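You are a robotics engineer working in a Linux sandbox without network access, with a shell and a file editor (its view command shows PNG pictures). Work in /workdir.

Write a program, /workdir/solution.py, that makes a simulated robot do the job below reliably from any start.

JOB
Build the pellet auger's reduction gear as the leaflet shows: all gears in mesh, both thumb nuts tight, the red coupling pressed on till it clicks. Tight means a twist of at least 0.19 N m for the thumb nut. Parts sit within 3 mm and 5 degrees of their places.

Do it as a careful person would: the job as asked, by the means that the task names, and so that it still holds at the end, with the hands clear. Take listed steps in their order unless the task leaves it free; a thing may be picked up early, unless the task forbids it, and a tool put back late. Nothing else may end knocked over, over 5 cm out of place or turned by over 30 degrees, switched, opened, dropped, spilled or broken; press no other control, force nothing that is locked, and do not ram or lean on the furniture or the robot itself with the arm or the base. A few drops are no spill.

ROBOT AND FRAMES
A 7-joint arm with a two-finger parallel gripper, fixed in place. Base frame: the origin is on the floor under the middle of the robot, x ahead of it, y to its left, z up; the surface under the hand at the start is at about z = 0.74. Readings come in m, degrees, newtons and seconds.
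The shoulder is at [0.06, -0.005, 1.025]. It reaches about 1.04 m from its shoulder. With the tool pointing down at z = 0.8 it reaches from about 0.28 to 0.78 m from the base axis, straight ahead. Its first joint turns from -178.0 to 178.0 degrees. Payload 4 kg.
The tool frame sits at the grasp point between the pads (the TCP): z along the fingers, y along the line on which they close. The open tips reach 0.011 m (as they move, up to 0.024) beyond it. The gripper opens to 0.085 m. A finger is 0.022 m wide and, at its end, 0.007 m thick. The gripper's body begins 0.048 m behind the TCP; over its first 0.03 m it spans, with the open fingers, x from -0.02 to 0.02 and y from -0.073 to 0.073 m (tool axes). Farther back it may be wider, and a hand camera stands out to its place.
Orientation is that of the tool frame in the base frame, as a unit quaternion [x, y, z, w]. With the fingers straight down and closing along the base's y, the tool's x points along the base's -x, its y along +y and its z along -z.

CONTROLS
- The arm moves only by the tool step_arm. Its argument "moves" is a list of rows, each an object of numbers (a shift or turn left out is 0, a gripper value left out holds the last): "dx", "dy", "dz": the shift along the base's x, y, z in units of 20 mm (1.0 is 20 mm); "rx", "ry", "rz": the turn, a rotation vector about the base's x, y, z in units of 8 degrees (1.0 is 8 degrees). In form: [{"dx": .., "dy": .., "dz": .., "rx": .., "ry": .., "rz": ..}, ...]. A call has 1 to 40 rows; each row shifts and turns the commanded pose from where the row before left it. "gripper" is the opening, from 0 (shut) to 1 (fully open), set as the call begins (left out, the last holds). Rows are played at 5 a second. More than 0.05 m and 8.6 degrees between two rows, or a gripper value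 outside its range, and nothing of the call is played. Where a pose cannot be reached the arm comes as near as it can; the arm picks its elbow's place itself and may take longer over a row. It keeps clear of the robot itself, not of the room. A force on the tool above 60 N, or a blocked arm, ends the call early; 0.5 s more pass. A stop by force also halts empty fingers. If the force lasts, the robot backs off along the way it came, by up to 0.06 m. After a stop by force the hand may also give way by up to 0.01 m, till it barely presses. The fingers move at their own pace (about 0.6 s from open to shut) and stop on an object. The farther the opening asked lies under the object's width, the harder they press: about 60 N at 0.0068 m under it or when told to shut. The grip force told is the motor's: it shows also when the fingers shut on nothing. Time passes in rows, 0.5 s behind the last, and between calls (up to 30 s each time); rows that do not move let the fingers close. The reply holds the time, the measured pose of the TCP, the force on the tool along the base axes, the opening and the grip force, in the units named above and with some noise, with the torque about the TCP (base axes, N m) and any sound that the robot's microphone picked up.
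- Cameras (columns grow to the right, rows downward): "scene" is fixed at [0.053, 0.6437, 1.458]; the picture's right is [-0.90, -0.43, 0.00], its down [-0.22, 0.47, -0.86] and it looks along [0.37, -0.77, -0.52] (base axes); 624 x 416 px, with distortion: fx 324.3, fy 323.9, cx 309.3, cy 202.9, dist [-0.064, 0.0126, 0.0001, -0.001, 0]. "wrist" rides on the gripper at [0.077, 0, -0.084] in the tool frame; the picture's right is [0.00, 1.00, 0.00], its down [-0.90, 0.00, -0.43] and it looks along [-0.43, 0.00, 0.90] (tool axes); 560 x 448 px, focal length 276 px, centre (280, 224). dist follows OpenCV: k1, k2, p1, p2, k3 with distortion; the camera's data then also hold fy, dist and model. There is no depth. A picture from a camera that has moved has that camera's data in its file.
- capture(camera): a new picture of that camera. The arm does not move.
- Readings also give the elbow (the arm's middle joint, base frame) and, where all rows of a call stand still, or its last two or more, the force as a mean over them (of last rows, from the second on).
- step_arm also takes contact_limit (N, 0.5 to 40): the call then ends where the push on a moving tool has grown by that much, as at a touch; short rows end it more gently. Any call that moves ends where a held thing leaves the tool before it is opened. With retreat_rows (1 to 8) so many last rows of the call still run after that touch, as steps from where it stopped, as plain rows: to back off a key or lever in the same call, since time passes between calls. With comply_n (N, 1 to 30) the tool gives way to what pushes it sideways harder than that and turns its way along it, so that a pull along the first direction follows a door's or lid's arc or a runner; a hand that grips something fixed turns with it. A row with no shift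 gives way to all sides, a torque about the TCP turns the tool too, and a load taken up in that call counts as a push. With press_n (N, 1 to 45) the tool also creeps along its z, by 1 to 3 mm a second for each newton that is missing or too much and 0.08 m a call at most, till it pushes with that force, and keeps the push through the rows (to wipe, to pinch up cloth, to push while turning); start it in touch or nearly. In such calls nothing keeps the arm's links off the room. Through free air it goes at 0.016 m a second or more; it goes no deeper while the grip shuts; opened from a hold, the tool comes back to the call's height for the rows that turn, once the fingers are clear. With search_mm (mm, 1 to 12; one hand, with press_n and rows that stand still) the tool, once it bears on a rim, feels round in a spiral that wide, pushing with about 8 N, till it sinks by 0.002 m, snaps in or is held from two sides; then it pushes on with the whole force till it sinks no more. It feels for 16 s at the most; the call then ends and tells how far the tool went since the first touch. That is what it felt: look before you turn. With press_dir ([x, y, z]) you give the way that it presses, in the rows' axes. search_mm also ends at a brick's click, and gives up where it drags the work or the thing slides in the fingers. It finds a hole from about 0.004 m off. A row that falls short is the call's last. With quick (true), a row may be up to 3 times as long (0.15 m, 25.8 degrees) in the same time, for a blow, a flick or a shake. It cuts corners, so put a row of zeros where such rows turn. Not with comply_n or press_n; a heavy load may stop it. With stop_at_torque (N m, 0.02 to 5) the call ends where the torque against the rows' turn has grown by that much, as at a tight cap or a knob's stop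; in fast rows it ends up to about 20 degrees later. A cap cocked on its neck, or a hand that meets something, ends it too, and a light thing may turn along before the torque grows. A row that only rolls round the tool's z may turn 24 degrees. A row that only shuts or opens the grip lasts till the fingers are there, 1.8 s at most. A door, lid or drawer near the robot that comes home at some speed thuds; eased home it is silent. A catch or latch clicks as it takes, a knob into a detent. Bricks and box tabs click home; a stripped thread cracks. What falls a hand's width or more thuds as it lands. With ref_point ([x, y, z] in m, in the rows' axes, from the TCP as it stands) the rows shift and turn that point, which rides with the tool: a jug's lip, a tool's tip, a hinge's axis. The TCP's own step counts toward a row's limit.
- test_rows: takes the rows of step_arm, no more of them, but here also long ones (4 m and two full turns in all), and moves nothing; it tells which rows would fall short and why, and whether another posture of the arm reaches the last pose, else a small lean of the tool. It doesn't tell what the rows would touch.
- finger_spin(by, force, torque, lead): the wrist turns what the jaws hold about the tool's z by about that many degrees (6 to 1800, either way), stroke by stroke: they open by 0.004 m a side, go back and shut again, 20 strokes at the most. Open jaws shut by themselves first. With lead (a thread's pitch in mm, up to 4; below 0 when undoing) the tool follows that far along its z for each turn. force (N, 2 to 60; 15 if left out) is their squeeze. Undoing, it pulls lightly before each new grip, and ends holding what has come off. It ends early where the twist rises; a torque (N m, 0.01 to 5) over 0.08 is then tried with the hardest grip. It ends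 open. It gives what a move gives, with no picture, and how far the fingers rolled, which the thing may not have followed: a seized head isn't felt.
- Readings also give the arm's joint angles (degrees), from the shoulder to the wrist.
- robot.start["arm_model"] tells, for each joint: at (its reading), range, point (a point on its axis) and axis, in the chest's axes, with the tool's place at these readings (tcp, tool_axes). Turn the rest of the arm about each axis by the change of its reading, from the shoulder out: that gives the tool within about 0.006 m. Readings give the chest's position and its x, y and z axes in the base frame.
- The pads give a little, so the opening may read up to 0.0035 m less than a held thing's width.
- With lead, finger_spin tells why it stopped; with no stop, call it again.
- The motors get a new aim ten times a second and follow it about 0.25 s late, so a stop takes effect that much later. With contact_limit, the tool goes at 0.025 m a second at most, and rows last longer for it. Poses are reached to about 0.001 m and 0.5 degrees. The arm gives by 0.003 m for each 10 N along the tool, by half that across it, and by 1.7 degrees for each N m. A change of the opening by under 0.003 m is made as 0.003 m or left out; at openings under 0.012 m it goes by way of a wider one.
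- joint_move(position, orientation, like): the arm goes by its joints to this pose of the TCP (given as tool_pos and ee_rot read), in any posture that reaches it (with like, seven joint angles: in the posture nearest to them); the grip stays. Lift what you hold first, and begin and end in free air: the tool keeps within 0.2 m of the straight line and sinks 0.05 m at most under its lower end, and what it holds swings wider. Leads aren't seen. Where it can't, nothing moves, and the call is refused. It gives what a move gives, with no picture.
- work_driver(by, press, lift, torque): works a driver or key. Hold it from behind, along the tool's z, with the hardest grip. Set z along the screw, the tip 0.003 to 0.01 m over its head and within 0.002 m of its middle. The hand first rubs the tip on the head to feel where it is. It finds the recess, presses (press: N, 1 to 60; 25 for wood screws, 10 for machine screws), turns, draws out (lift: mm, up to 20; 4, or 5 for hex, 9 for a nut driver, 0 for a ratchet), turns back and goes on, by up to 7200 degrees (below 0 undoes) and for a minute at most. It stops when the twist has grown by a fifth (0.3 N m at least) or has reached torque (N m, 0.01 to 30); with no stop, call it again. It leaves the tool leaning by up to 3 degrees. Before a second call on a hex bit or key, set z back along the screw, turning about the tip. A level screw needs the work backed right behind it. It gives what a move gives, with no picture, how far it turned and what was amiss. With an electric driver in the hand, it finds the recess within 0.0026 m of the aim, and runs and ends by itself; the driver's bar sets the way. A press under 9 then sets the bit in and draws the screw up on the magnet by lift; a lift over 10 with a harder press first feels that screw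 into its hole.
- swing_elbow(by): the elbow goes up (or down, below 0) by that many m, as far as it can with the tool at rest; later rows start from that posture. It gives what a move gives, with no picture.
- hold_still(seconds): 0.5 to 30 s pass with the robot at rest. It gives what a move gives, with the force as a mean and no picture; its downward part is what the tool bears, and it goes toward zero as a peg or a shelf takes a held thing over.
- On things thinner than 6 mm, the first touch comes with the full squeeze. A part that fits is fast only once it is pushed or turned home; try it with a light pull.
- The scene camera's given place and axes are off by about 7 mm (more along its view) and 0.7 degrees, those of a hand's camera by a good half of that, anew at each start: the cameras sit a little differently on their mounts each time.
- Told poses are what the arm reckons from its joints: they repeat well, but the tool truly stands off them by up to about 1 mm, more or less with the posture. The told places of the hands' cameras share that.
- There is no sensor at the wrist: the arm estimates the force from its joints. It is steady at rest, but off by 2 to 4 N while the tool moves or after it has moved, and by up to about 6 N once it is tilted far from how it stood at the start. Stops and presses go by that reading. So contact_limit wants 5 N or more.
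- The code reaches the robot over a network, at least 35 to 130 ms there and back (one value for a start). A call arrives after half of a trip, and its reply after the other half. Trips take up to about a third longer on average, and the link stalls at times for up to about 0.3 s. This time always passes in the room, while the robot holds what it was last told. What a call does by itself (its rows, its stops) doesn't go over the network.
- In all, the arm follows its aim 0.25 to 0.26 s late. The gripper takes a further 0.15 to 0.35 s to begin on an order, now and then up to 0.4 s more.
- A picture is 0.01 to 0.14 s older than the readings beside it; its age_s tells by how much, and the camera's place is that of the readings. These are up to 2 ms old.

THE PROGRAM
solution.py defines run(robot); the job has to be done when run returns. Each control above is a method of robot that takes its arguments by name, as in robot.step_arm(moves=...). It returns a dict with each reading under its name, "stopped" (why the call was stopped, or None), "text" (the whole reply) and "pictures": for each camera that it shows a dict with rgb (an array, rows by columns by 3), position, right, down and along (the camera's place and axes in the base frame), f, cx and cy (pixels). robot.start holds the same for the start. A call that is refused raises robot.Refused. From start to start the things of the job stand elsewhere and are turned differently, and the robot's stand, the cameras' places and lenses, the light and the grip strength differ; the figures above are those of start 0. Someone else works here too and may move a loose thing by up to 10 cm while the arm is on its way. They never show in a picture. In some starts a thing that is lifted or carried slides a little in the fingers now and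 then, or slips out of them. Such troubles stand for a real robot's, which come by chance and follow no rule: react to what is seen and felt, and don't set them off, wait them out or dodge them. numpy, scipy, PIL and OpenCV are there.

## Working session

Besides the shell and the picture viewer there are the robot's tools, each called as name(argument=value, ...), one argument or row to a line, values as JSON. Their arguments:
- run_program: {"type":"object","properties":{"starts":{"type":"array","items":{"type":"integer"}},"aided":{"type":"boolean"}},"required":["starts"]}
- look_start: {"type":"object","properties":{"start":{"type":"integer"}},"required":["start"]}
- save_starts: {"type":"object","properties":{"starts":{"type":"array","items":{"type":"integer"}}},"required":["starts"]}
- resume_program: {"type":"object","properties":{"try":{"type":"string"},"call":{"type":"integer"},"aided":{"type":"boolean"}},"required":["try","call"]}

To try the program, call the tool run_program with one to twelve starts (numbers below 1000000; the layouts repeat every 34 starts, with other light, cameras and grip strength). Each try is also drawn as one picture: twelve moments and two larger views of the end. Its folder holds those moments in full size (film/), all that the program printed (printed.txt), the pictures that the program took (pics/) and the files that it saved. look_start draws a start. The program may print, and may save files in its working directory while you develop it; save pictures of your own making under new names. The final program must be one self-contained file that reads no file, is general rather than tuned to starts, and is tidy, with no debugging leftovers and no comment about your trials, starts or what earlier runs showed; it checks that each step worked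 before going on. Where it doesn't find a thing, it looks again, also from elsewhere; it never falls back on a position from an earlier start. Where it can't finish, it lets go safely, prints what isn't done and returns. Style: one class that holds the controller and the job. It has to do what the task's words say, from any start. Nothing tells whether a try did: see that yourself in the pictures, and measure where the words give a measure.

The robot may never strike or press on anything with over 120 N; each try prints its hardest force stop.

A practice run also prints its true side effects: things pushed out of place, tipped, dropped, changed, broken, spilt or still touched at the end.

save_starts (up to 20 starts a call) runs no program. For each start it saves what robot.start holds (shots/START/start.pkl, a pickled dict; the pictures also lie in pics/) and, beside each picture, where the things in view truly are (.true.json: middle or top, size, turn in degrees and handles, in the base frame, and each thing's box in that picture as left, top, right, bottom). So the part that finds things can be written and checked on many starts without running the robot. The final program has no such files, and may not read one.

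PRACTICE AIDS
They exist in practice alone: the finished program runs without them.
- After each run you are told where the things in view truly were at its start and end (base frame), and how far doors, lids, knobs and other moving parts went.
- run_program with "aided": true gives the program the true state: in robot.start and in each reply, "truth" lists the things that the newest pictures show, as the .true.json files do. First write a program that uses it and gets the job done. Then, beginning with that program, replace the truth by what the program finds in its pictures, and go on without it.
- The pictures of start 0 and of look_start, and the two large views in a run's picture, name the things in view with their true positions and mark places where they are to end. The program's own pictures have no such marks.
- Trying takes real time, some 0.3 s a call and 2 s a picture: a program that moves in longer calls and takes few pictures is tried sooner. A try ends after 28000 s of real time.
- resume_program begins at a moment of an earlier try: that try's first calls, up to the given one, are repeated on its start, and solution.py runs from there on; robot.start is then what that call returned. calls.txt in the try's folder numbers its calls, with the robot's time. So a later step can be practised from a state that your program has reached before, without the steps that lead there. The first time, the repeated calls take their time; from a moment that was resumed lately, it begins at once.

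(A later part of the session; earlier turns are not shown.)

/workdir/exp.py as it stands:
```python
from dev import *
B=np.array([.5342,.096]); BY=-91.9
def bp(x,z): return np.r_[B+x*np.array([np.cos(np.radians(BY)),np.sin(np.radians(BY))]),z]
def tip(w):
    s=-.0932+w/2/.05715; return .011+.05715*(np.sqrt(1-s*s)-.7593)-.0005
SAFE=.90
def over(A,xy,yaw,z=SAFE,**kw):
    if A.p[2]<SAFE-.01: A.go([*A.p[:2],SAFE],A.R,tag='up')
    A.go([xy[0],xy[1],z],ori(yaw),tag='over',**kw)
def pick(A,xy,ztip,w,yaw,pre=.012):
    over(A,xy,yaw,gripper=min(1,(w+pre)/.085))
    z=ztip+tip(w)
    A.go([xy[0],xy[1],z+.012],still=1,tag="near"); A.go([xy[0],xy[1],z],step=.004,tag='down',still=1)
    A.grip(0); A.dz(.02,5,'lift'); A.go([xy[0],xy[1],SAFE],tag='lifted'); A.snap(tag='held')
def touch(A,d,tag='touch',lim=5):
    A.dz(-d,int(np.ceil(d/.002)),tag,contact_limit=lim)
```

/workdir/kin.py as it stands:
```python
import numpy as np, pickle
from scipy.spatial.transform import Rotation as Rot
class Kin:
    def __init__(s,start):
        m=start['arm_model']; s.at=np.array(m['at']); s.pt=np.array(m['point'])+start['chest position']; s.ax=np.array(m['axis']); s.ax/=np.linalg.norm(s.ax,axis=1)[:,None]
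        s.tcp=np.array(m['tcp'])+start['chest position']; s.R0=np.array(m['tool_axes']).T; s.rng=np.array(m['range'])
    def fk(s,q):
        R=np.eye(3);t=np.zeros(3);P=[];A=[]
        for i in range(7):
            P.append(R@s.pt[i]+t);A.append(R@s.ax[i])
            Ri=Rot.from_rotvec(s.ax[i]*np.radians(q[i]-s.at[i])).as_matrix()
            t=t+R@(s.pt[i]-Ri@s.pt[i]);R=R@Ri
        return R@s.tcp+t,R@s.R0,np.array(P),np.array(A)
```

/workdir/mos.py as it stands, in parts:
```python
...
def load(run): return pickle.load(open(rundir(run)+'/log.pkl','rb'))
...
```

View /workdir/tmp/a.png

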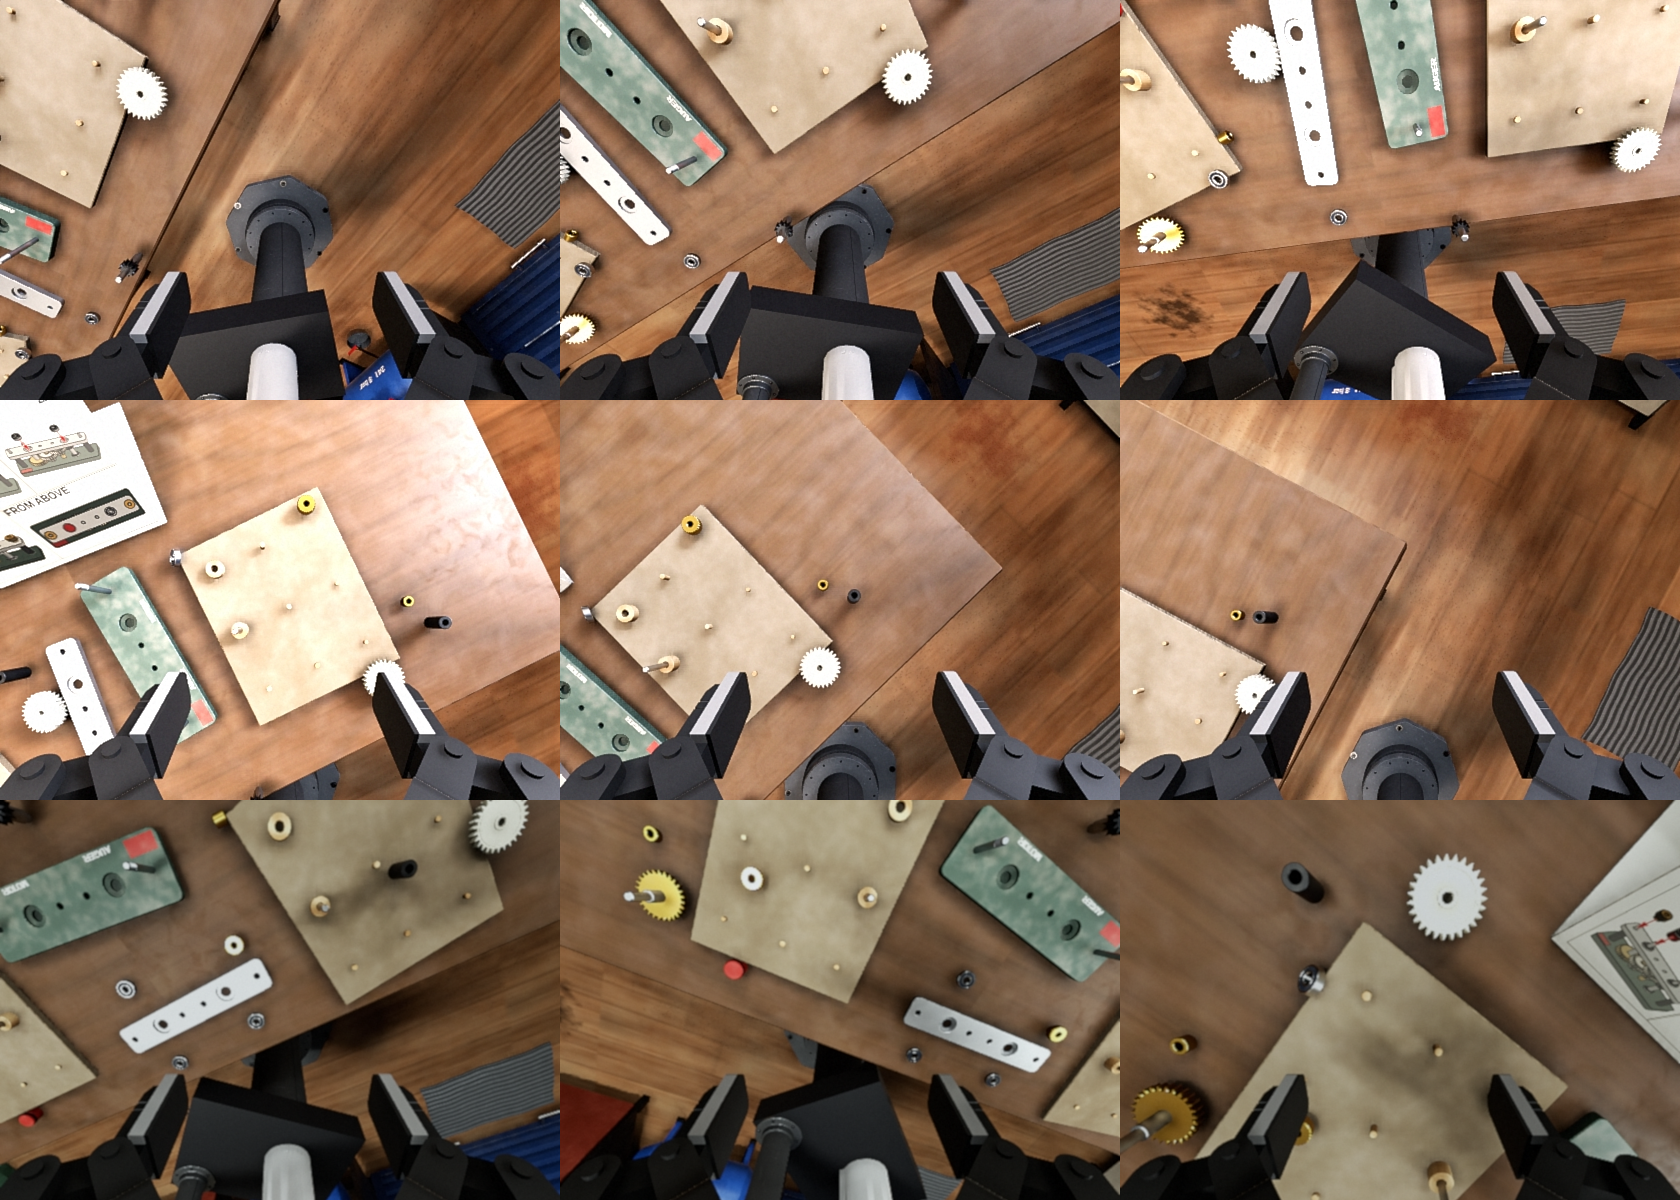

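```bash
cd /workdir; ls; cat build.sh; wc -l src/*.py dv.py mos.py dev.py exp.py kin.py geo.py
```

```text
__pycache__
ba.py
build.sh
collect.py
crops.py
dev.py
dv.py
exp.py
gear.py
geo.py
kin.py
meas.py
mos.py
pics
rect.py
runs
shots
show.sh
solution.py
src
start0
t_cal.py
tmp
#!/bin/bash
cd /workdir; cat src/shapes.py src/fit.py $(ls src/find.py src/plan.py src/job.py 2>/dev/null) > gear.py
  122 src/fit.py
  176 src/shapes.py
   30 dv.py
   22 mos.py
   45 dev.py
   16 exp.py
   13 kin.py
   19 geo.py
  443 total
```

```bash
cd /workdir; cat src/shapes.py src/fit.py
```

```text
"""Builds the pellet auger's reduction gear with a wrist camera and a two-finger gripper."""
from functools import lru_cache
from types import SimpleNamespace as Record

import cv2
import numpy as np
from scipy.spatial.transform import Rotation

MM = 0.001
UP = np.array([0.0, 0.0, 1.0])
TABLE = 0.740

# ---------------------------------------------------------------------------------------------
# Shapes. All sizes are in mm; z runs up from the underside of a thing as it sits when fitted.
# ---------------------------------------------------------------------------------------------

# Round things: a first point (r, z), then (r, z, surface of the stretch that ends there).
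PROFILES = {
    'bearing': [(5.2, 0), (7.6, 0, 'steel'), (10.5, 0, 'seal'), (12.8, 0, 'steel'),
                (12.8, 8, 'steel side'), (10.5, 8, 'steel'), (7.6, 8, 'seal'), (5.2, 8, 'steel'),
                (5.2, 0, 'bore')],
    'pin': [(0, 0), (4, 0, 'steel'), (4, 57, 'steel side'), (0, 57, 'steel')],
    'short spacer': [(4.3, 0), (7.4, 0, 'brass'), (7.4, 13, 'brass side'), (4.3, 13, 'brass'),
                     (4.3, 0, 'bore')],
    'long spacer': [(4.5, 0), (8.8, 0, 'grey'), (8.8, 41, 'black'), (4.5, 41, 'grey'),
                    (4.5, 0, 'black')],
    'wheel': [(0, 0), (4.85, 0, 'steel'), (4.85, 9, 'steel side'), (26.6, 9, 'brass'),
              (26.6, 19.5, 'brass side'), (6.75, 19.5, 'brass'), (6.75, 44, 'steel side'),
              (4.85, 44, 'steel'), (4.85, 76.5, 'steel side'), (0, 76.5, 'steel')],
    'double gear': [(4.2, 0), (10.8, 0, 'nylon'), (10.8, 14.5, 'nylon'), (26.6, 14.5, 'nylon'),
                    (26.6, 25, 'nylon'), (7.2, 25, 'nylon'), (7.2, 27, 'nylon'),
                    (4.2, 27, 'nylon'), (4.2, 0, 'bore')],
    'pinion': [(0, 0), (4.85, 0, 'steel'), (4.85, 7.5, 'steel side'), (7, 7.5, 'steel'),
               (7, 31, 'steel side'), (10.8, 31, 'dark'), (10.8, 45, 'dark'), (4.85, 45, 'dark'),
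               (4.85, 70, 'steel side'), (0, 70, 'steel')],
    'nut': [(4.3, 0), (7.6, 0, 'brass'), (7.6, 5, 'brass side'), (12.5, 5, 'brass'),
            (12.5, 17, 'brass side'), (4.3, 17, 'brass'), (4.3, 0, 'bore')],
    'coupling': [(5.2, 16), (5.2, 0, 'bore'), (12.5, 0, 'red'), (12.5, 14, 'red'),
                 (12.5, 19, 'black'), (12.5, 24, 'red'), (0, 24, 'red')],
    'stud': [(0, 0), (4, 0, 'steel'), (4, 63, 'steel side'), (0, 63, 'steel')],
    'holder': [(4.5, 0), (10, 0, 'wood'), (10, 16, 'wood'), (4.5, 16, 'wood'), (4.5, 0, 'bore')],
    'peg': [(0, 0), (3, 0, 'wood'), (3, 10, 'wood'), (0, 10, 'wood')],
}
# Toothed rims, by the radius that stands for them in the profile: (teeth, root, tip).
TEETH = {26.6: (30, 24.6, 28.9), 10.8: (12, 8.4, 12.7)}
# Flat things: half length, half width, height, corner radius, surface, holes as (x, r, z).
SLABS = {
    'base': (132, 40, 16, 9, 'green', [(x, r, z) for s in (-1, 1) for x, r, z in (
        (s * 57.5, 13.4, 16), (s * 19.2, 4.3, 16))]),
    'plate': (125, 23, 10, 7, 'steel', [(x, r, z) for s in (-1, 1) for x, r, z in (
        (s * 57.5, 13.3, 10), (s * 57.5, 7.3, 5), (s * 19.2, 4.3, 10), (s * 111, 4.75, 10))]),
    'board': (115, 140, 12, 0, 'board', []),
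}
LABEL = (-128, -92, -36.5, -18.5)


def unit(v):
    return v / (np.linalg.norm(v, axis=-1, keepdims=True) + 1e-12)


def turn(axis, degrees):
    return Rotation.from_euler(axis, degrees, degrees=True).as_matrix()


def thing(kind, place, axes=np.eye(3)):
    """A thing whose underside's middle is at place; the third of its axes is its own up."""
    return Record(kind=kind, p=np.array(place, float), R=np.array(axes, float), score=0.0)


def local(item, x, y, z):
    """The point of a thing at x, y, z mm in its own frame."""
    return item.p + item.R @ np.array([x, y, z]) * MM


@lru_cache(None)
def stretches(kind):
    """Rows r0, z0, r1, z1 (m) of a round thing's profile."""
    corners = np.array([point[:2] for point in PROFILES[kind]], float) * MM
    return np.hstack([corners[:-1], corners[1:]])


def height(kind):
    return SLABS[kind][2] * MM if kind in SLABS else stretches(kind)[:, 1::2].max()


def cast(kind, origins, rays):
    """Where rays, in a thing's own frame, first meet it: their length and the stretch met."""
    if kind in SLABS:
        long, wide, high = np.array(SLABS[kind][:3]) * MM
        rays = np.where(abs(rays) < 1e-9, 1e-9, rays)
        a, b = ([-long, -wide, 0] - origins) / rays, ([long, wide, high] - origins) / rays
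        near, far = np.minimum(a, b).max(1), np.maximum(a, b).min(1)
        return np.where((near < far) & (near > 0), near, np.inf), np.zeros(len(rays), int)
    r0, z0, r1, z1 = stretches(kind).T[:, :, None]
    (ox, oy, oz), (dx, dy, dz) = np.broadcast_to(origins, rays.shape).T, rays.T
    a, b, c = dx * dx + dy * dy + 1e-12, ox * dx + oy * dy, ox * ox + oy * oy
    with np.errstate(invalid='ignore', divide='ignore'):
        flat = (z0 - oz) / dz
        rr = c + flat * (2 * b + a * flat)
        on_face = (z0 == z1) & (rr >= np.minimum(r0, r1) ** 2) & (rr <= np.maximum(r0, r1) ** 2)
        wall = (-b - np.sign(z1 - z0) * np.sqrt(b * b - a * (c - r0 * r0))) / a
        z = oz + wall * dz
        on_wall = (z0 != z1) & (z >= np.minimum(z0, z1)) & (z <= np.maximum(z0, z1))
    length = np.where(on_face, flat, np.where(on_wall, wall, np.inf))
    length[length <= 0] = np.inf
    return length.min(0), length.argmin(0)


def circle(r, z, step, x=0.0):
    angle = np.linspace(0, 2 * np.pi, max(8, int(2 * np.pi * r / step)), endpoint=False)
    c, s, zero = np.cos(angle), np.sin(angle), 0 * angle
    return np.c_[x + r * c, r * s, z + zero, -s, c, zero]


def line(a, b, step):
    a, b = np.array(a, float), np.array(b, float)
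    count = max(1, int(round(np.linalg.norm(b - a) / step)))
    share = (np.arange(count)[:, None] + 0.5) / count
    return np.c_[a + share * (b - a), np.tile(unit(b - a), (count, 1))]


def rim(x0, x1, y0, y1, z, corner, step):
    return np.vstack([line((x0 + corner, y, z), (x1 - corner, y, z), step) for y in (y0, y1)]
                     + [line((x, y0 + corner, z), (x, y1 - corner, z), step) for x in (x0, x1)])


@lru_cache(None)
def creases(kind, step, teeth):
    """Points and directions (rows of six, m) along the edges that are fixed on a thing."""
    if kind in SLABS:
        long, wide, high, corner, _, holes = SLABS[kind]
        rows = [rim(-long, long, -wide, wide, high, corner, 2 * step)]
        rows += [circle(r, z, step, x) for x, r, z in holes]
        if kind == 'base':
            rows.append(rim(*LABEL, high, 1, step))
    else:
        corners = sorted({point[:2] for point in PROFILES[kind] if point[0] > 0})
        rows = [circle(r, z, step) for r, z in corners if r not in TEETH]
        for r in TEETH if teeth else ():
            levels = [z for radius, z in corners if radius == r]
            count, root, tip = TEETH[r]
            for k in range(count * bool(levels)):
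                for side in (-1, 1):
                    flank = line((root + 0.6, side * 1.55, max(levels) - 1.5),
                                 (tip - 0.5, side * 0.45, max(levels) - 1.5), 1.7)
                    rows.append((flank.reshape(-1, 3) @ turn('z', 360 * k / count).T).reshape(-1, 6))
    return np.vstack(rows) * [MM, MM, MM, 1, 1, 1]


def outline(kind, eye, step, teeth=True):
    """The edges of a thing that an eye (in the thing's frame) sees, as rows like creases."""
    rows = [creases(kind, step, teeth)]
    if kind in PROFILES:
        away, bearing = np.hypot(*eye[:2]), np.arctan2(eye[1], eye[0])
        for r, z0, r1, z1 in stretches(kind):
            if z1 > z0 and away > r and round(r / MM, 2) not in TEETH:
                for angle in bearing + np.arccos(r / away) * np.array([-1, 1]):
                    x, y = r * np.cos(angle), r * np.sin(angle)
                    slant = away / np.linalg.norm(eye)
                    rows.append(line((x, y, z0), (x, y, z1), step * MM / max(slant, 0.2)))
    rows = np.vstack(rows)
    if kind in PROFILES:
        toothed = np.isin(kind, ('wheel', 'double gear', 'pinion'))
        rows = rows[cast(kind, eye, rows[:, :3] - eye)[0] > 1 - (2.5 if toothed else 0.6) * MM
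                    / np.linalg.norm(eye)]
    return rows


def hidden(points, eye, items):
    """Which points have one of the things between them and the eye."""
    out = np.zeros(len(points), bool)
    for item in items:
        length = cast(item.kind, (eye - item.p) @ item.R, (points - eye) @ item.R)[0]
        out |= length < 1 - MM / np.linalg.norm(points - eye, axis=1)
    return out


# ---------------------------------------------------------------------------------------------
# Pictures, and the fit of a shape's edges to them
# ---------------------------------------------------------------------------------------------

def project(view, points):
    """Pixel columns and rows of points, and their depth."""
    x, y, z = np.moveaxis((points - view.eye) @ view.axes, -1, 0)
    z = np.maximum(z, 1e-3)
    return view.cx + view.f * x / z, view.cy + view.f * y / z, z


def in_sight(view, u, v):
    rows, columns = view.free.shape
    return view.free[np.clip(v + 0.5, 0, rows - 1).astype(int),
                     np.clip(u + 0.5, 0, columns - 1).astype(int)]


def edge_offsets(view, item, others, reach):
    """How far the picture's edges lie from a thing's, looked for within reach pixels.

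    Gives the edge points, the pixels that each gains across its edge per m of shift, the
    offsets and how distinct each edge is (0 to 1).
    """
    eye = (view.eye - item.p) @ item.R
    step = float(np.clip(round(2.2 * np.linalg.norm(eye) / view.f / MM * 2) / 2, 1, 4))
    rows = outline(item.kind, eye, step)
    points, along = item.p + rows[:, :3] @ item.R.T, rows[:, 3:] @ item.R.T
    u, v, z = project(view, points)
    seen = in_sight(view, u, v) & ~hidden(points, view.eye, others)
    points, along, u, v, z = points[seen], along[seen], u[seen], v[seen], z[seen]
    if not len(points):
        return points, points, u, u
    right, down, ahead = view.axes.T
    du = (view.f * right - (u - view.cx)[:, None] * ahead) / z[:, None]
    dv = (view.f * down - (v - view.cy)[:, None] * ahead) / z[:, None]
    nu, nv = unit(np.c_[-(dv * along).sum(1), (du * along).sum(1)]).T
    s = np.arange(-np.ceil(reach) - 1, np.ceil(reach) + 1.1, 0.5)
    strip = [cv2.remap(view.image, (u[:, None] + nu[:, None] * s + side * nv[:, None]).astype('f4'),
                       (v[:, None] + nv[:, None] * s - side * nu[:, None]).astype('f4'),
                       cv2.INTER_LINEAR, borderMode=cv2.BORDER_REPLICATE) for side in (-0.7, 0.7)]
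    strip = (strip[0] + strip[1]) / 2
    slope = np.linalg.norm(strip[:, 2:] - strip[:, :-2], axis=2)
    s, middle = s[2:-2], slope[:, 1:-1]
    peak = (middle >= slope[:, :-2]) & (middle > slope[:, 2:])
    sharp = middle ** 2 / (middle ** 2 + EDGE ** 2)
    best = (peak * sharp * middle ** 0.3 * np.exp(-(s / reach) ** 2)).argmax(1)
    k = np.arange(len(best))
    a, b, c = slope[k, best], slope[k, best + 1], slope[k, best + 2]
    offset = s[best] + np.clip(0.25 * (a - c) / np.minimum(a - 2 * b + c, -1e-6), -0.3, 0.3)
    return points, nu[:, None] * du + nv[:, None] * dv, offset, (peak * sharp)[k, best]


EDGE = 0.035


def make_view(picture, mount, opening):
    """A wrist picture with its camera's place corrected by mount (shift, then turn)."""
    left, _, right = np.linalg.svd(np.c_[picture['right'], picture['down'], picture['along']])
    view = Record(rgb=picture['rgb'], f=picture['f'], cx=picture['cx'], cy=picture['cy'],
                  told=(np.array(picture['position'], float), left @ right))
    place_view(view, mount)
    view.image = np.sqrt(view.rgb.astype('f4') / 255 + 0.02)
    view.free = np.zeros(view.rgb.shape[:2], bool)
    view.free[3:255, 3:-3] = True
    return view


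def place_view(view, mount):
    eye, axes = view.told
    view.eye = eye + axes @ mount[:3]
    view.axes = axes @ Rotation.from_rotvec(mount[3:]).as_matrix()


def studs(base):
    return [thing('stud', local(base, x, 0, 16), base.R) for x in (-111, 111)]


def refine(item, views, slack, others=(), reaches=(4, 3, 2, 1.5, 1), frame=np.eye(3), mount=None):
    """Moves a thing till its edges lie on the pictures' edges.

    slack is how far it may be off: three shifts (m) and three turns (rad) along frame's axes.
    If the camera's mount is given, that is fitted too. Sets match, the share of edges found.
    """
    count = 6 if mount is None else 12
    stiffness = np.diag(1 / np.r_[slack, MOUNT_SLACK][:count] ** 2)
    moved = np.zeros(count) if mount is None else np.r_[np.zeros(6), mount]
    for reach in reaches:
        pivot = item.p + item.R[:, 2] * height(item.kind) / 2
        pieces = [item] + (studs(item) if item.kind == 'base' else [])
        rows, offsets, weights = [], [], []
        for view in views:
            for piece in pieces:
                blockers = [other for other in [*pieces[1:], *others] if other is not piece]
                points, gain, offset, weight = edge_offsets(view, piece, blockers, reach)
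                rows.append(np.c_[gain @ frame, np.cross(points - pivot, gain) @ frame,
                                  -gain @ view.axes,
                                  -np.cross(points - view.eye, gain) @ view.axes][:, :count])
                offsets.append(offset)
                weights.append(weight)
        rows, offsets, weights = np.vstack(rows), np.hstack(offsets), np.hstack(weights)
        step, scale = np.zeros(count), max(0.5, reach / 2.5)
        for _ in range(4):
            w = weights / (1 + ((offsets - rows @ step) / scale) ** 2) / (2 * scale) ** 2
            normal = rows.T @ (rows * w[:, None]) + stiffness
            step = np.linalg.solve(normal, rows.T @ (w * offsets) - stiffness @ moved)
        moved += step
        spin = Rotation.from_rotvec(frame @ step[3:6]).as_matrix()
        item.p, item.R = pivot + frame @ step[:3] + spin @ (item.p - pivot), spin @ item.R
        if mount is not None:
            mount[:] = moved[6:]
            for view in views:
                place_view(view, mount)
    near = np.exp(-((offsets - rows @ step) / 0.8) ** 2)
    item.match = float((weights * near).sum() / (len(weights) + 10))
    item.spread = np.sqrt(np.diag(np.linalg.inv(normal)))
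    return item


MOUNT_SLACK = np.array([0.004] * 3 + [0.008] * 3)
FLAT = np.array([0.01, 0.01, 1e-5, 1e-5, 1e-5, 0.1])
```

```bash
cd /workdir; cat dv.py mos.py t_cal.py kin.py dev.py exp.py
```

```text
from gear import *
from mos import load,mosaic,rundir
import time,pickle
np.set_printoptions(precision=2,suppress=True,linewidth=170)
NAME={'gear base':'base','sealed bearing':'bearing','axle pin':'pin','double gear':'double gear','short spacer':'short spacer','long spacer':'long spacer','brass gear wheel':'wheel','motor pinion':'pinion','bearing plate':'plate','thumb nut':'nut','drive coupling':'coupling','parts board':'board'}
STARTS=(0,3,5,9,12,16,21,24,28,33)
def draw(view,items,sc=2,crop=None,col=(0,255,255)):
    im=cv2.resize(view.rgb,None,fx=sc,fy=sc,interpolation=cv2.INTER_CUBIC)
    for it in items:
        for p in [it]+(studs(it) if it.kind=='base' else []):
            rows=outline(p.kind,(view.eye-p.p)@p.R,1.5); u,v,z=project(view,p.p+rows[:,:3]@p.R.T)
            for a,b in zip((u+.5)*sc-.5,(v+.5)*sc-.5):
                if 0<=a<im.shape[1]-1 and 0<=b<im.shape[0]-1: im[int(b+.5),int(a+.5)]=col
    if crop is not None:
        P,h=crop; u,v,z=project(view,P); H=int(h*sc); im=cv2.copyMakeBorder(im,H,H,H,H,0); u=int(np.clip(u,0,559)*sc); v=int(np.clip(v,0,447)*sc); im=im[v:v+2*H,u:u+2*H].copy()
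    return im
def views(s,idx=None):
    L=load(f'9_{s}'); mount,b=pickle.load(open('/workdir/tmp/cal.pkl','rb'))[s]
    V=[]
    for i,r in enumerate(L):
        if i and (idx is None or i in idx):
            v=make_view(r['pictures']['wrist'],mount,r['gripper_width']); v.truth=r['truth']; v.tag=r['tag']; v.i=i; V.append(v)
    return V,b,L
def ortho(V,org,R,w,h,res,mode='best'):
    x,y=np.meshgrid(np.arange(-w/2,w/2,res),np.arange(h/2,-h/2,-res)); P=org+x[...,None]*R[:,0]+y[...,None]*R[:,1]
    out=np.zeros(P.shape,np.uint8); best=np.full(x.shape,-1.)
    for v in V:
        u,w_,z=project(v,P); im=cv2.remap(v.rgb,u.astype('f4'),w_.astype('f4'),cv2.INTER_CUBIC)
        q=np.where(in_sight(v,u,w_),unit(v.eye-P)[...,2],-1); m=q>best; out[m]=im[m]; best[m]=q[m]
    return out
import sys,pickle,numpy as np,cv2,glob
def mosaic(ims,cols,out='/workdir/tmp/a.png',scale=1):
    h=max(i.shape[0] for i in ims);w=max(i.shape[1] for i in ims)
    rows=(len(ims)+cols-1)//cols
    M=np.zeros((rows*h,cols*w,3),np.uint8)
    for k,im in enumerate(ims): M[k//cols*h:k//cols*h+im.shape[0],k%cols*w:k%cols*w+im.shape[1]]=im
    if scale!=1: M=cv2.resize(M,None,fx=scale,fy=scale,interpolation=cv2.INTER_CUBIC if scale>1 else cv2.INTER_AREA)
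    cv2.imwrite(out,M[...,::-1])
def rundir(run):
    run=str(run)
    if '_' in run:
        a,b=run.split('_'); return f'/workdir/runs/{int(a):03d}_start{b}'
    return sorted(glob.glob(f'/workdir/runs/{int(run):03d}_*'))[0]
def load(run): return pickle.load(open(rundir(run)+'/log.pkl','rb'))
if __name__=='__main__':
    L=load(sys.argv[1]); idx=eval(sys.argv[2]); cols=int(sys.argv[3]); sc=float(sys.argv[4]) if len(sys.argv)>4 else 1
    ims=[]
    for i in idx:
        p=L[i]['pictures']; im=(p.get('wrist') or p['scene'])['rgb'].copy()
        if len(sys.argv)>5: x0,y0,x1,y1=eval(sys.argv[5]); im=im[y0:y1,x0:x1].copy()
        cv2.putText(im,f"{i} {L[i].get('tag','')}",(2,12),0,.4,(0,255,255),1); ims.append(im)
    mosaic(ims,cols,scale=sc)
from dv import *
out={}
for s in STARTS:
    L=load(f'9_{s}'); t=[t for t in L[0]['truth'] if t['name']=='gear base'][0]
    mount=np.zeros(6); V=[make_view(r['pictures']['wrist'],mount,.085) for r in L[1:]]
    b=thing('base',[*t['centre'][:2],.74],turn('z',t['yaw'])); t0=time.time()
    refine(b,V[:17],FLAT,reaches=(12,8,6,4,3,2,1.5,1,1),mount=mount)
    print(s,'mount',mount[:3]*1e3,np.degrees(mount[3:]),'base',(b.p-t['centre'])[:2]*1e3,round(np.degrees(np.arctan2(b.R[1,0],b.R[0,0]))-t['yaw'],2),'match %.2f'%b.match,b.spread[6:9]*1e3,'%.1fs'%(time.time()-t0))
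    m2=np.zeros(6); b2=thing('base',b.p,b.R)
    refine(b2,V[12:17],FLAT,reaches=(12,8,6,4,3,2,1.5,1,1),mount=m2); print('    5 views',m2[:3]*1e3,np.degrees(m2[3:]),(b2.p-b.p)*1e3,'%.2f'%b2.match)
    b3=thing('base',b.p,b.R); m3=mount.copy(); [place_view(v,m3) for v in V]
    refine(b3,V[:17],[.01,.01,.01,.02,.02,.1],reaches=(2,1.5,1,1),mount=m3); print('    z free ',m3[:3]*1e3,np.degrees(m3[3:]),(b3.p-b.p)*1e3,np.degrees(b3.R[:2,2]),'%.2f'%b3.match)
    out[s]=(mount,b)
    if s==0:
        [place_view(v,mount) for v in V]; mosaic([draw(v,[b],2)[:560] for v in V[12:16]],2)
pickle.dump(out,open('tmp/cal.pkl','wb'))
import numpy as np, pickle
from scipy.spatial.transform import Rotation as Rot
class Kin:
    def __init__(s,start):
        m=start['arm_model']; s.at=np.array(m['at']); s.pt=np.array(m['point'])+start['chest position']; s.ax=np.array(m['axis']); s.ax/=np.linalg.norm(s.ax,axis=1)[:,None]
        s.tcp=np.array(m['tcp'])+start['chest position']; s.R0=np.array(m['tool_axes']).T; s.rng=np.array(m['range'])
    def fk(s,q):
        R=np.eye(3);t=np.zeros(3);P=[];A=[]
        for i in range(7):
            P.append(R@s.pt[i]+t);A.append(R@s.ax[i])
            Ri=Rot.from_rotvec(s.ax[i]*np.radians(q[i]-s.at[i])).as_matrix()
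            t=t+R@(s.pt[i]-Ri@s.pt[i]);R=R@Ri
        return R@s.tcp+t,R@s.R0,np.array(P),np.array(A)
import numpy as np, pickle
from scipy.spatial.transform import Rotation as Rot
CAMP=np.array([0.077,0,-0.084]); CAMR=np.array([[0,1,0],[-0.9025,0,-0.4305],[-0.4305,0,0.9025]]).T
DOWN=np.diag([1.,-1,-1])
def Rz(a): return Rot.from_euler('z',a,degrees=True).as_matrix()
def Ry(a): return Rot.from_euler('y',a,degrees=True).as_matrix()
def ori(yaw,tilt=0): return Rz(yaw)@Ry(-tilt)@DOWN   # yaw: azimuth of camera side; tilt>0: fingers point to the camera side (camera rises)
class Arm:
    def __init__(s,robot):
        s.robot=robot; s.log=[]; s.take(robot.start); s.cp=s.p.copy(); s.cR=s.R.copy(); s.verbose=True
    def take(s,r):
        s.r=r; s.p=np.array(r['tool_pos']); s.R=Rot.from_quat(r['ee_rot']).as_matrix(); s.q=np.array(r['joint angles']); return r
    def brief(s,tag=''):
        r=s.r
        ex=[l for l in r['text'].split('\n') if not l.startswith(('time','tool_pos','ee_rot','ft_force','torque','gripper_w','finger_f','joint ang','elbow','chest','joints allow','taken'))]
        print(tag,'t',r['time'],'p',r['tool_pos'],'e',np.round((s.p-s.cp)*1e3,1),np.round(Rot.from_matrix(s.R@s.cR.T).as_rotvec(degrees=True),1),'F',r['ft_force'],'T',r['torque'],'w',r['gripper_width'],r['finger_force'],'q7',s.q[6],' | '.join(ex))
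    def rows(s,p,R,step=.04,ang=8.):
        d=np.array(p)-s.cp; w=Rot.from_matrix(R@s.cR.T).as_rotvec(degrees=True)
        n=max(1,int(np.ceil(max(np.linalg.norm(d)/step,np.linalg.norm(w)/ang))))
        return [dict(zip(('dx','dy','dz','rx','ry','rz'),map(float,np.r_[d/n/.02,w/n/8])))]*n
    def go(s,p=None,R=None,step=.04,ang=8.,tag='go',still=0,fine=False,**kw):
        p=s.cp if p is None else np.array(p,float); R=s.cR if R is None else R
        for it in range(4 if fine else 1):
            s.cp,s.cR=s.p,s.R
            rows=s.rows(p,R,step,ang)+[{'dz':0}]*max(still,2*fine)
            while rows:
                s.take(s.robot.step_arm(moves=rows[:40],**kw)); rows=rows[40:]
                if s.r['stopped']: break
            s.cp=p.copy(); s.cR=R.copy()
            if s.verbose: s.brief(tag)
            if s.r['stopped'] or np.linalg.norm(s.p-p)<.0003: break
        return s.r
    def call(s,tag,name='step_arm',**kw):
        s.take(getattr(s.robot,name)(**kw)); s.brief(tag); return s.r
    def dz(s,d,n=None,tag='dz',**kw):
        n=n or max(1,int(np.ceil(abs(d)/.01))); return s.call(tag,moves=[{'dz':d/n/.02}]*n,**kw)
    def jm(s,p,R,**kw):
        s.take(s.robot.joint_move(position=list(map(float,p)),orientation=Rot.from_matrix(R).as_quat().tolist(),**kw)); s.cp=np.array(p,float); s.cR=R.copy()
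        if s.verbose: s.brief('jm')
    def grip(s,w,n=1):
        s.take(s.robot.step_arm(moves=[{'dz':0}]*n,gripper=float(np.clip(w/.085,0,1))))
        if s.verbose: s.brief('grip')
    def snap(s,cam='wrist',tag=''):
        r=dict(s.r); r.update(s.robot.capture(camera=cam)); r['tag']=tag; s.log.append(r); return r
    def save(s): pickle.dump(s.log,open('log.pkl','wb'))
from dev import *
B=np.array([.5342,.096]); BY=-91.9
def bp(x,z): return np.r_[B+x*np.array([np.cos(np.radians(BY)),np.sin(np.radians(BY))]),z]
def tip(w):
    s=-.0932+w/2/.05715; return .011+.05715*(np.sqrt(1-s*s)-.7593)-.0005
SAFE=.90
def over(A,xy,yaw,z=SAFE,**kw):
    if A.p[2]<SAFE-.01: A.go([*A.p[:2],SAFE],A.R,tag='up')
    A.go([xy[0],xy[1],z],ori(yaw),tag='over',**kw)
def pick(A,xy,ztip,w,yaw,pre=.012):
    over(A,xy,yaw,gripper=min(1,(w+pre)/.085))
    z=ztip+tip(w)
    A.go([xy[0],xy[1],z+.012],still=1,tag="near"); A.go([xy[0],xy[1],z],step=.004,tag='down',still=1)
    A.grip(0); A.dz(.02,5,'lift'); A.go([xy[0],xy[1],SAFE],tag='lifted'); A.snap(tag='held')
def touch(A,d,tag='touch',lim=5):
    A.dz(-d,int(np.ceil(d/.002)),tag,contact_limit=lim)
```

```bash
cd /workdir; cat collect.py; python3 - <<'E'
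from dv import *
L=load('9_0')
for t in L[0]['truth']: print(t)
print([ (i,r['tag']) for i,r in enumerate(L)])
E
python3 mos.py 9_0 "range(1,13)" 3 1 "(0,0,560,290)"
```

```text
import sys,os,time; sys.path.insert(0,'/workdir')
from dev import *
def run(robot):
    A=Arm(robot); A.verbose=False; t0=time.time(); T=robot.start['truth']
    A.log.append(dict(robot.start,tag='start'))
    base=[t for t in T if t['name']=='gear base'][0]; b=np.array(base['centre'])
    az0=np.degrees(np.arctan2(b[1],b[0])); azs=lambda p:np.degrees(np.arctan2(p[1],p[0]-.06))
    def cam(rho,az,z,yaw,tilt):
        R=ori(yaw,tilt); return Rz(az)@[rho,0,0]+[0,0,z]-R@CAMP,R
    try:
        p,R=cam(.55,az0-50,1.125,az0-50,0)
        A.jm(p,R,like=[az0-50,20,0,90,0,70,0]); print(A.r['time'],A.q,time.time()-t0)
        for az in az0+np.arange(-50,51,25):
            A.go(*cam(.55,az,1.125,az,0),step=.048,ang=8.4,still=1); A.snap(tag='survey')
        for az in az0+np.arange(54,-55,-18):
            A.go(*cam(.64,az,1.15,az,25),step=.048,ang=8.4,still=1); A.snap(tag='survey')
        print(A.r['time'],A.q,time.time()-t0)
        c=b[:2]*(1-.04/np.linalg.norm(b[:2])); a=azs(c)
        A.go([*c,1.04],ori(a))
        for yaw,tilt in ((-100,0),(-60,-15),(0,0),(60,20),(100,0)):
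            R=ori(a+yaw,tilt); A.go(np.array([*c,.90]),R,ang=8.4,still=1); A.snap(tag='base')
        print(A.r['time'],A.q,time.time()-t0)
        rng=np.random.default_rng(int(abs(b[0]*1e4)))
        odd=[t for t in T if t['tilt']>0]; rest=[t for t in T if t['tilt']==0 and t['name']!='gear base']
        sel=odd+[rest[i] for i in rng.permutation(len(rest))[:max(2,5-len(odd))]]
        sel.sort(key=lambda t:-azs(t['centre']))
        for k,t in enumerate(sel):
            c=np.array(t['centre']); a=azs(c); r=np.hypot(c[0]-.06,c[1]); tilt=np.clip((r-.62)*150,0,30)
            R=ori(a,tilt); p=np.array([c[0],c[1],.76])-R[:,2]*.115-Rz(a)@[.02,0,0]
            for s in (-.07,.07):
                A.go(p+R[:,1]*s,R,step=.048,ang=8.4,still=1,gripper=(1,.45,.3)[k%3]); A.snap(tag='close')
                if A.r['stopped']: print(A.r['stopped'])
        print(A.r['time'],A.q,time.time()-t0)
    finally: A.save()
{'name': 'gear base', 'centre': [0.509, -0.117, 0.779], 'size': [0.264, 0.08, 0.079], 'yaw': 64.0, 'tilt': 0, 'foot_top_z': [0.74, 0.819]}
{'name': 'sealed bearing', 'centre': [0.542, 0.076, 0.756], 'size': [0.026, 0.026, 0.008], 'yaw': -140.0, 'tilt': 0, 'foot_top_z': [0.752, 0.76]}
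{'name': 'sealed bearing', 'centre': [0.373, 0.229, 0.756], 'size': [0.026, 0.026, 0.008], 'yaw': 58.0, 'tilt': 0, 'foot_top_z': [0.752, 0.76]}
{'name': 'axle pin', 'centre': [0.433, 0.091, 0.78], 'size': [0.008, 0.008, 0.057], 'yaw': -89.0, 'tilt': 0, 'foot_top_z': [0.752, 0.809]}
{'name': 'double gear', 'centre': [0.251, 0.244, 0.753], 'size': [0.057, 0.058, 0.027], 'yaw': -24.0, 'tilt': 0, 'foot_top_z': [0.74, 0.767]}
{'name': 'short spacer', 'centre': [0.473, 0.266, 0.758], 'size': [0.015, 0.014, 0.013], 'yaw': 179.0, 'tilt': 0, 'foot_top_z': [0.752, 0.765]}
{'name': 'long spacer', 'centre': [0.665, 0.008, 0.76], 'size': [0.018, 0.017, 0.041], 'yaw': 94.0, 'tilt': 0, 'foot_top_z': [0.74, 0.781]}
{'name': 'sealed bearing', 'centre': [0.357, -0.494, 0.752], 'size': [0.026, 0.026, 0.008], 'yaw': 17.0, 'tilt': 50, 'foot_top_z': [0.737, 0.767]}
{'name': 'sealed bearing', 'centre': [0.56, -0.426, 0.756], 'size': [0.026, 0.026, 0.008], 'yaw': -28.0, 'tilt': 0, 'foot_top_z': [0.752, 0.76]}
{'name': 'axle pin', 'centre': [0.526, -0.358, 0.78], 'size': [0.008, 0.008, 0.057], 'yaw': -99.0, 'tilt': 0, 'foot_top_z': [0.752, 0.809]}
{'name': 'double gear', 'centre': [0.272, -0.192, 0.758], 'size': [0.057, 0.058, 0.027], 'yaw': -140.0, 'tilt': 42, 'foot_top_z': [0.726, 0.79]}
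{'name': 'short spacer', 'centre': [0.455, -0.482, 0.758], 'size': [0.015, 0.014, 0.013], 'yaw': -22.0, 'tilt': 0, 'foot_top_z': [0.752, 0.765]}
{'name': 'long spacer', 'centre': [0.632, -0.265, 0.76], 'size': [0.018, 0.017, 0.041], 'yaw': -117.0, 'tilt': 0, 'foot_top_z': [0.74, 0.781]}
{'name': 'brass gear wheel', 'centre': [0.349, -0.082, 0.788], 'size': [0.057, 0.058, 0.077], 'yaw': -121.0, 'tilt': 0, 'foot_top_z': [0.75, 0.827]}
{'name': 'motor pinion', 'centre': [0.473, -0.404, 0.787], 'size': [0.025, 0.025, 0.07], 'yaw': -100.0, 'tilt': 0, 'foot_top_z': [0.752, 0.823]}
{'name': 'bearing plate', 'centre': [0.337, -0.12, 0.745], 'size': [0.25, 0.046, 0.01], 'yaw': -101.0, 'tilt': 0, 'foot_top_z': [0.74, 0.75]}
[(0, 'start'), (1, 'survey'), (2, 'survey'), (3, 'survey'), (4, 'survey'), (5, 'survey'), (6, 'survey'), (7, 'survey'), (8, 'survey'), (9, 'survey'), (10, 'survey'), (11, 'survey'), (12, 'survey'), (13, 'base'), (14, 'base'), (15, 'base'), (16, 'base'), (17, 'base'), (18, 'close'), (19, 'close'), (20, 'close'), (21, 'close'), (22, 'close'), (23, 'close'), (24, 'close'), (25, 'close'), (26, 'close'), (27, 'close')]
```

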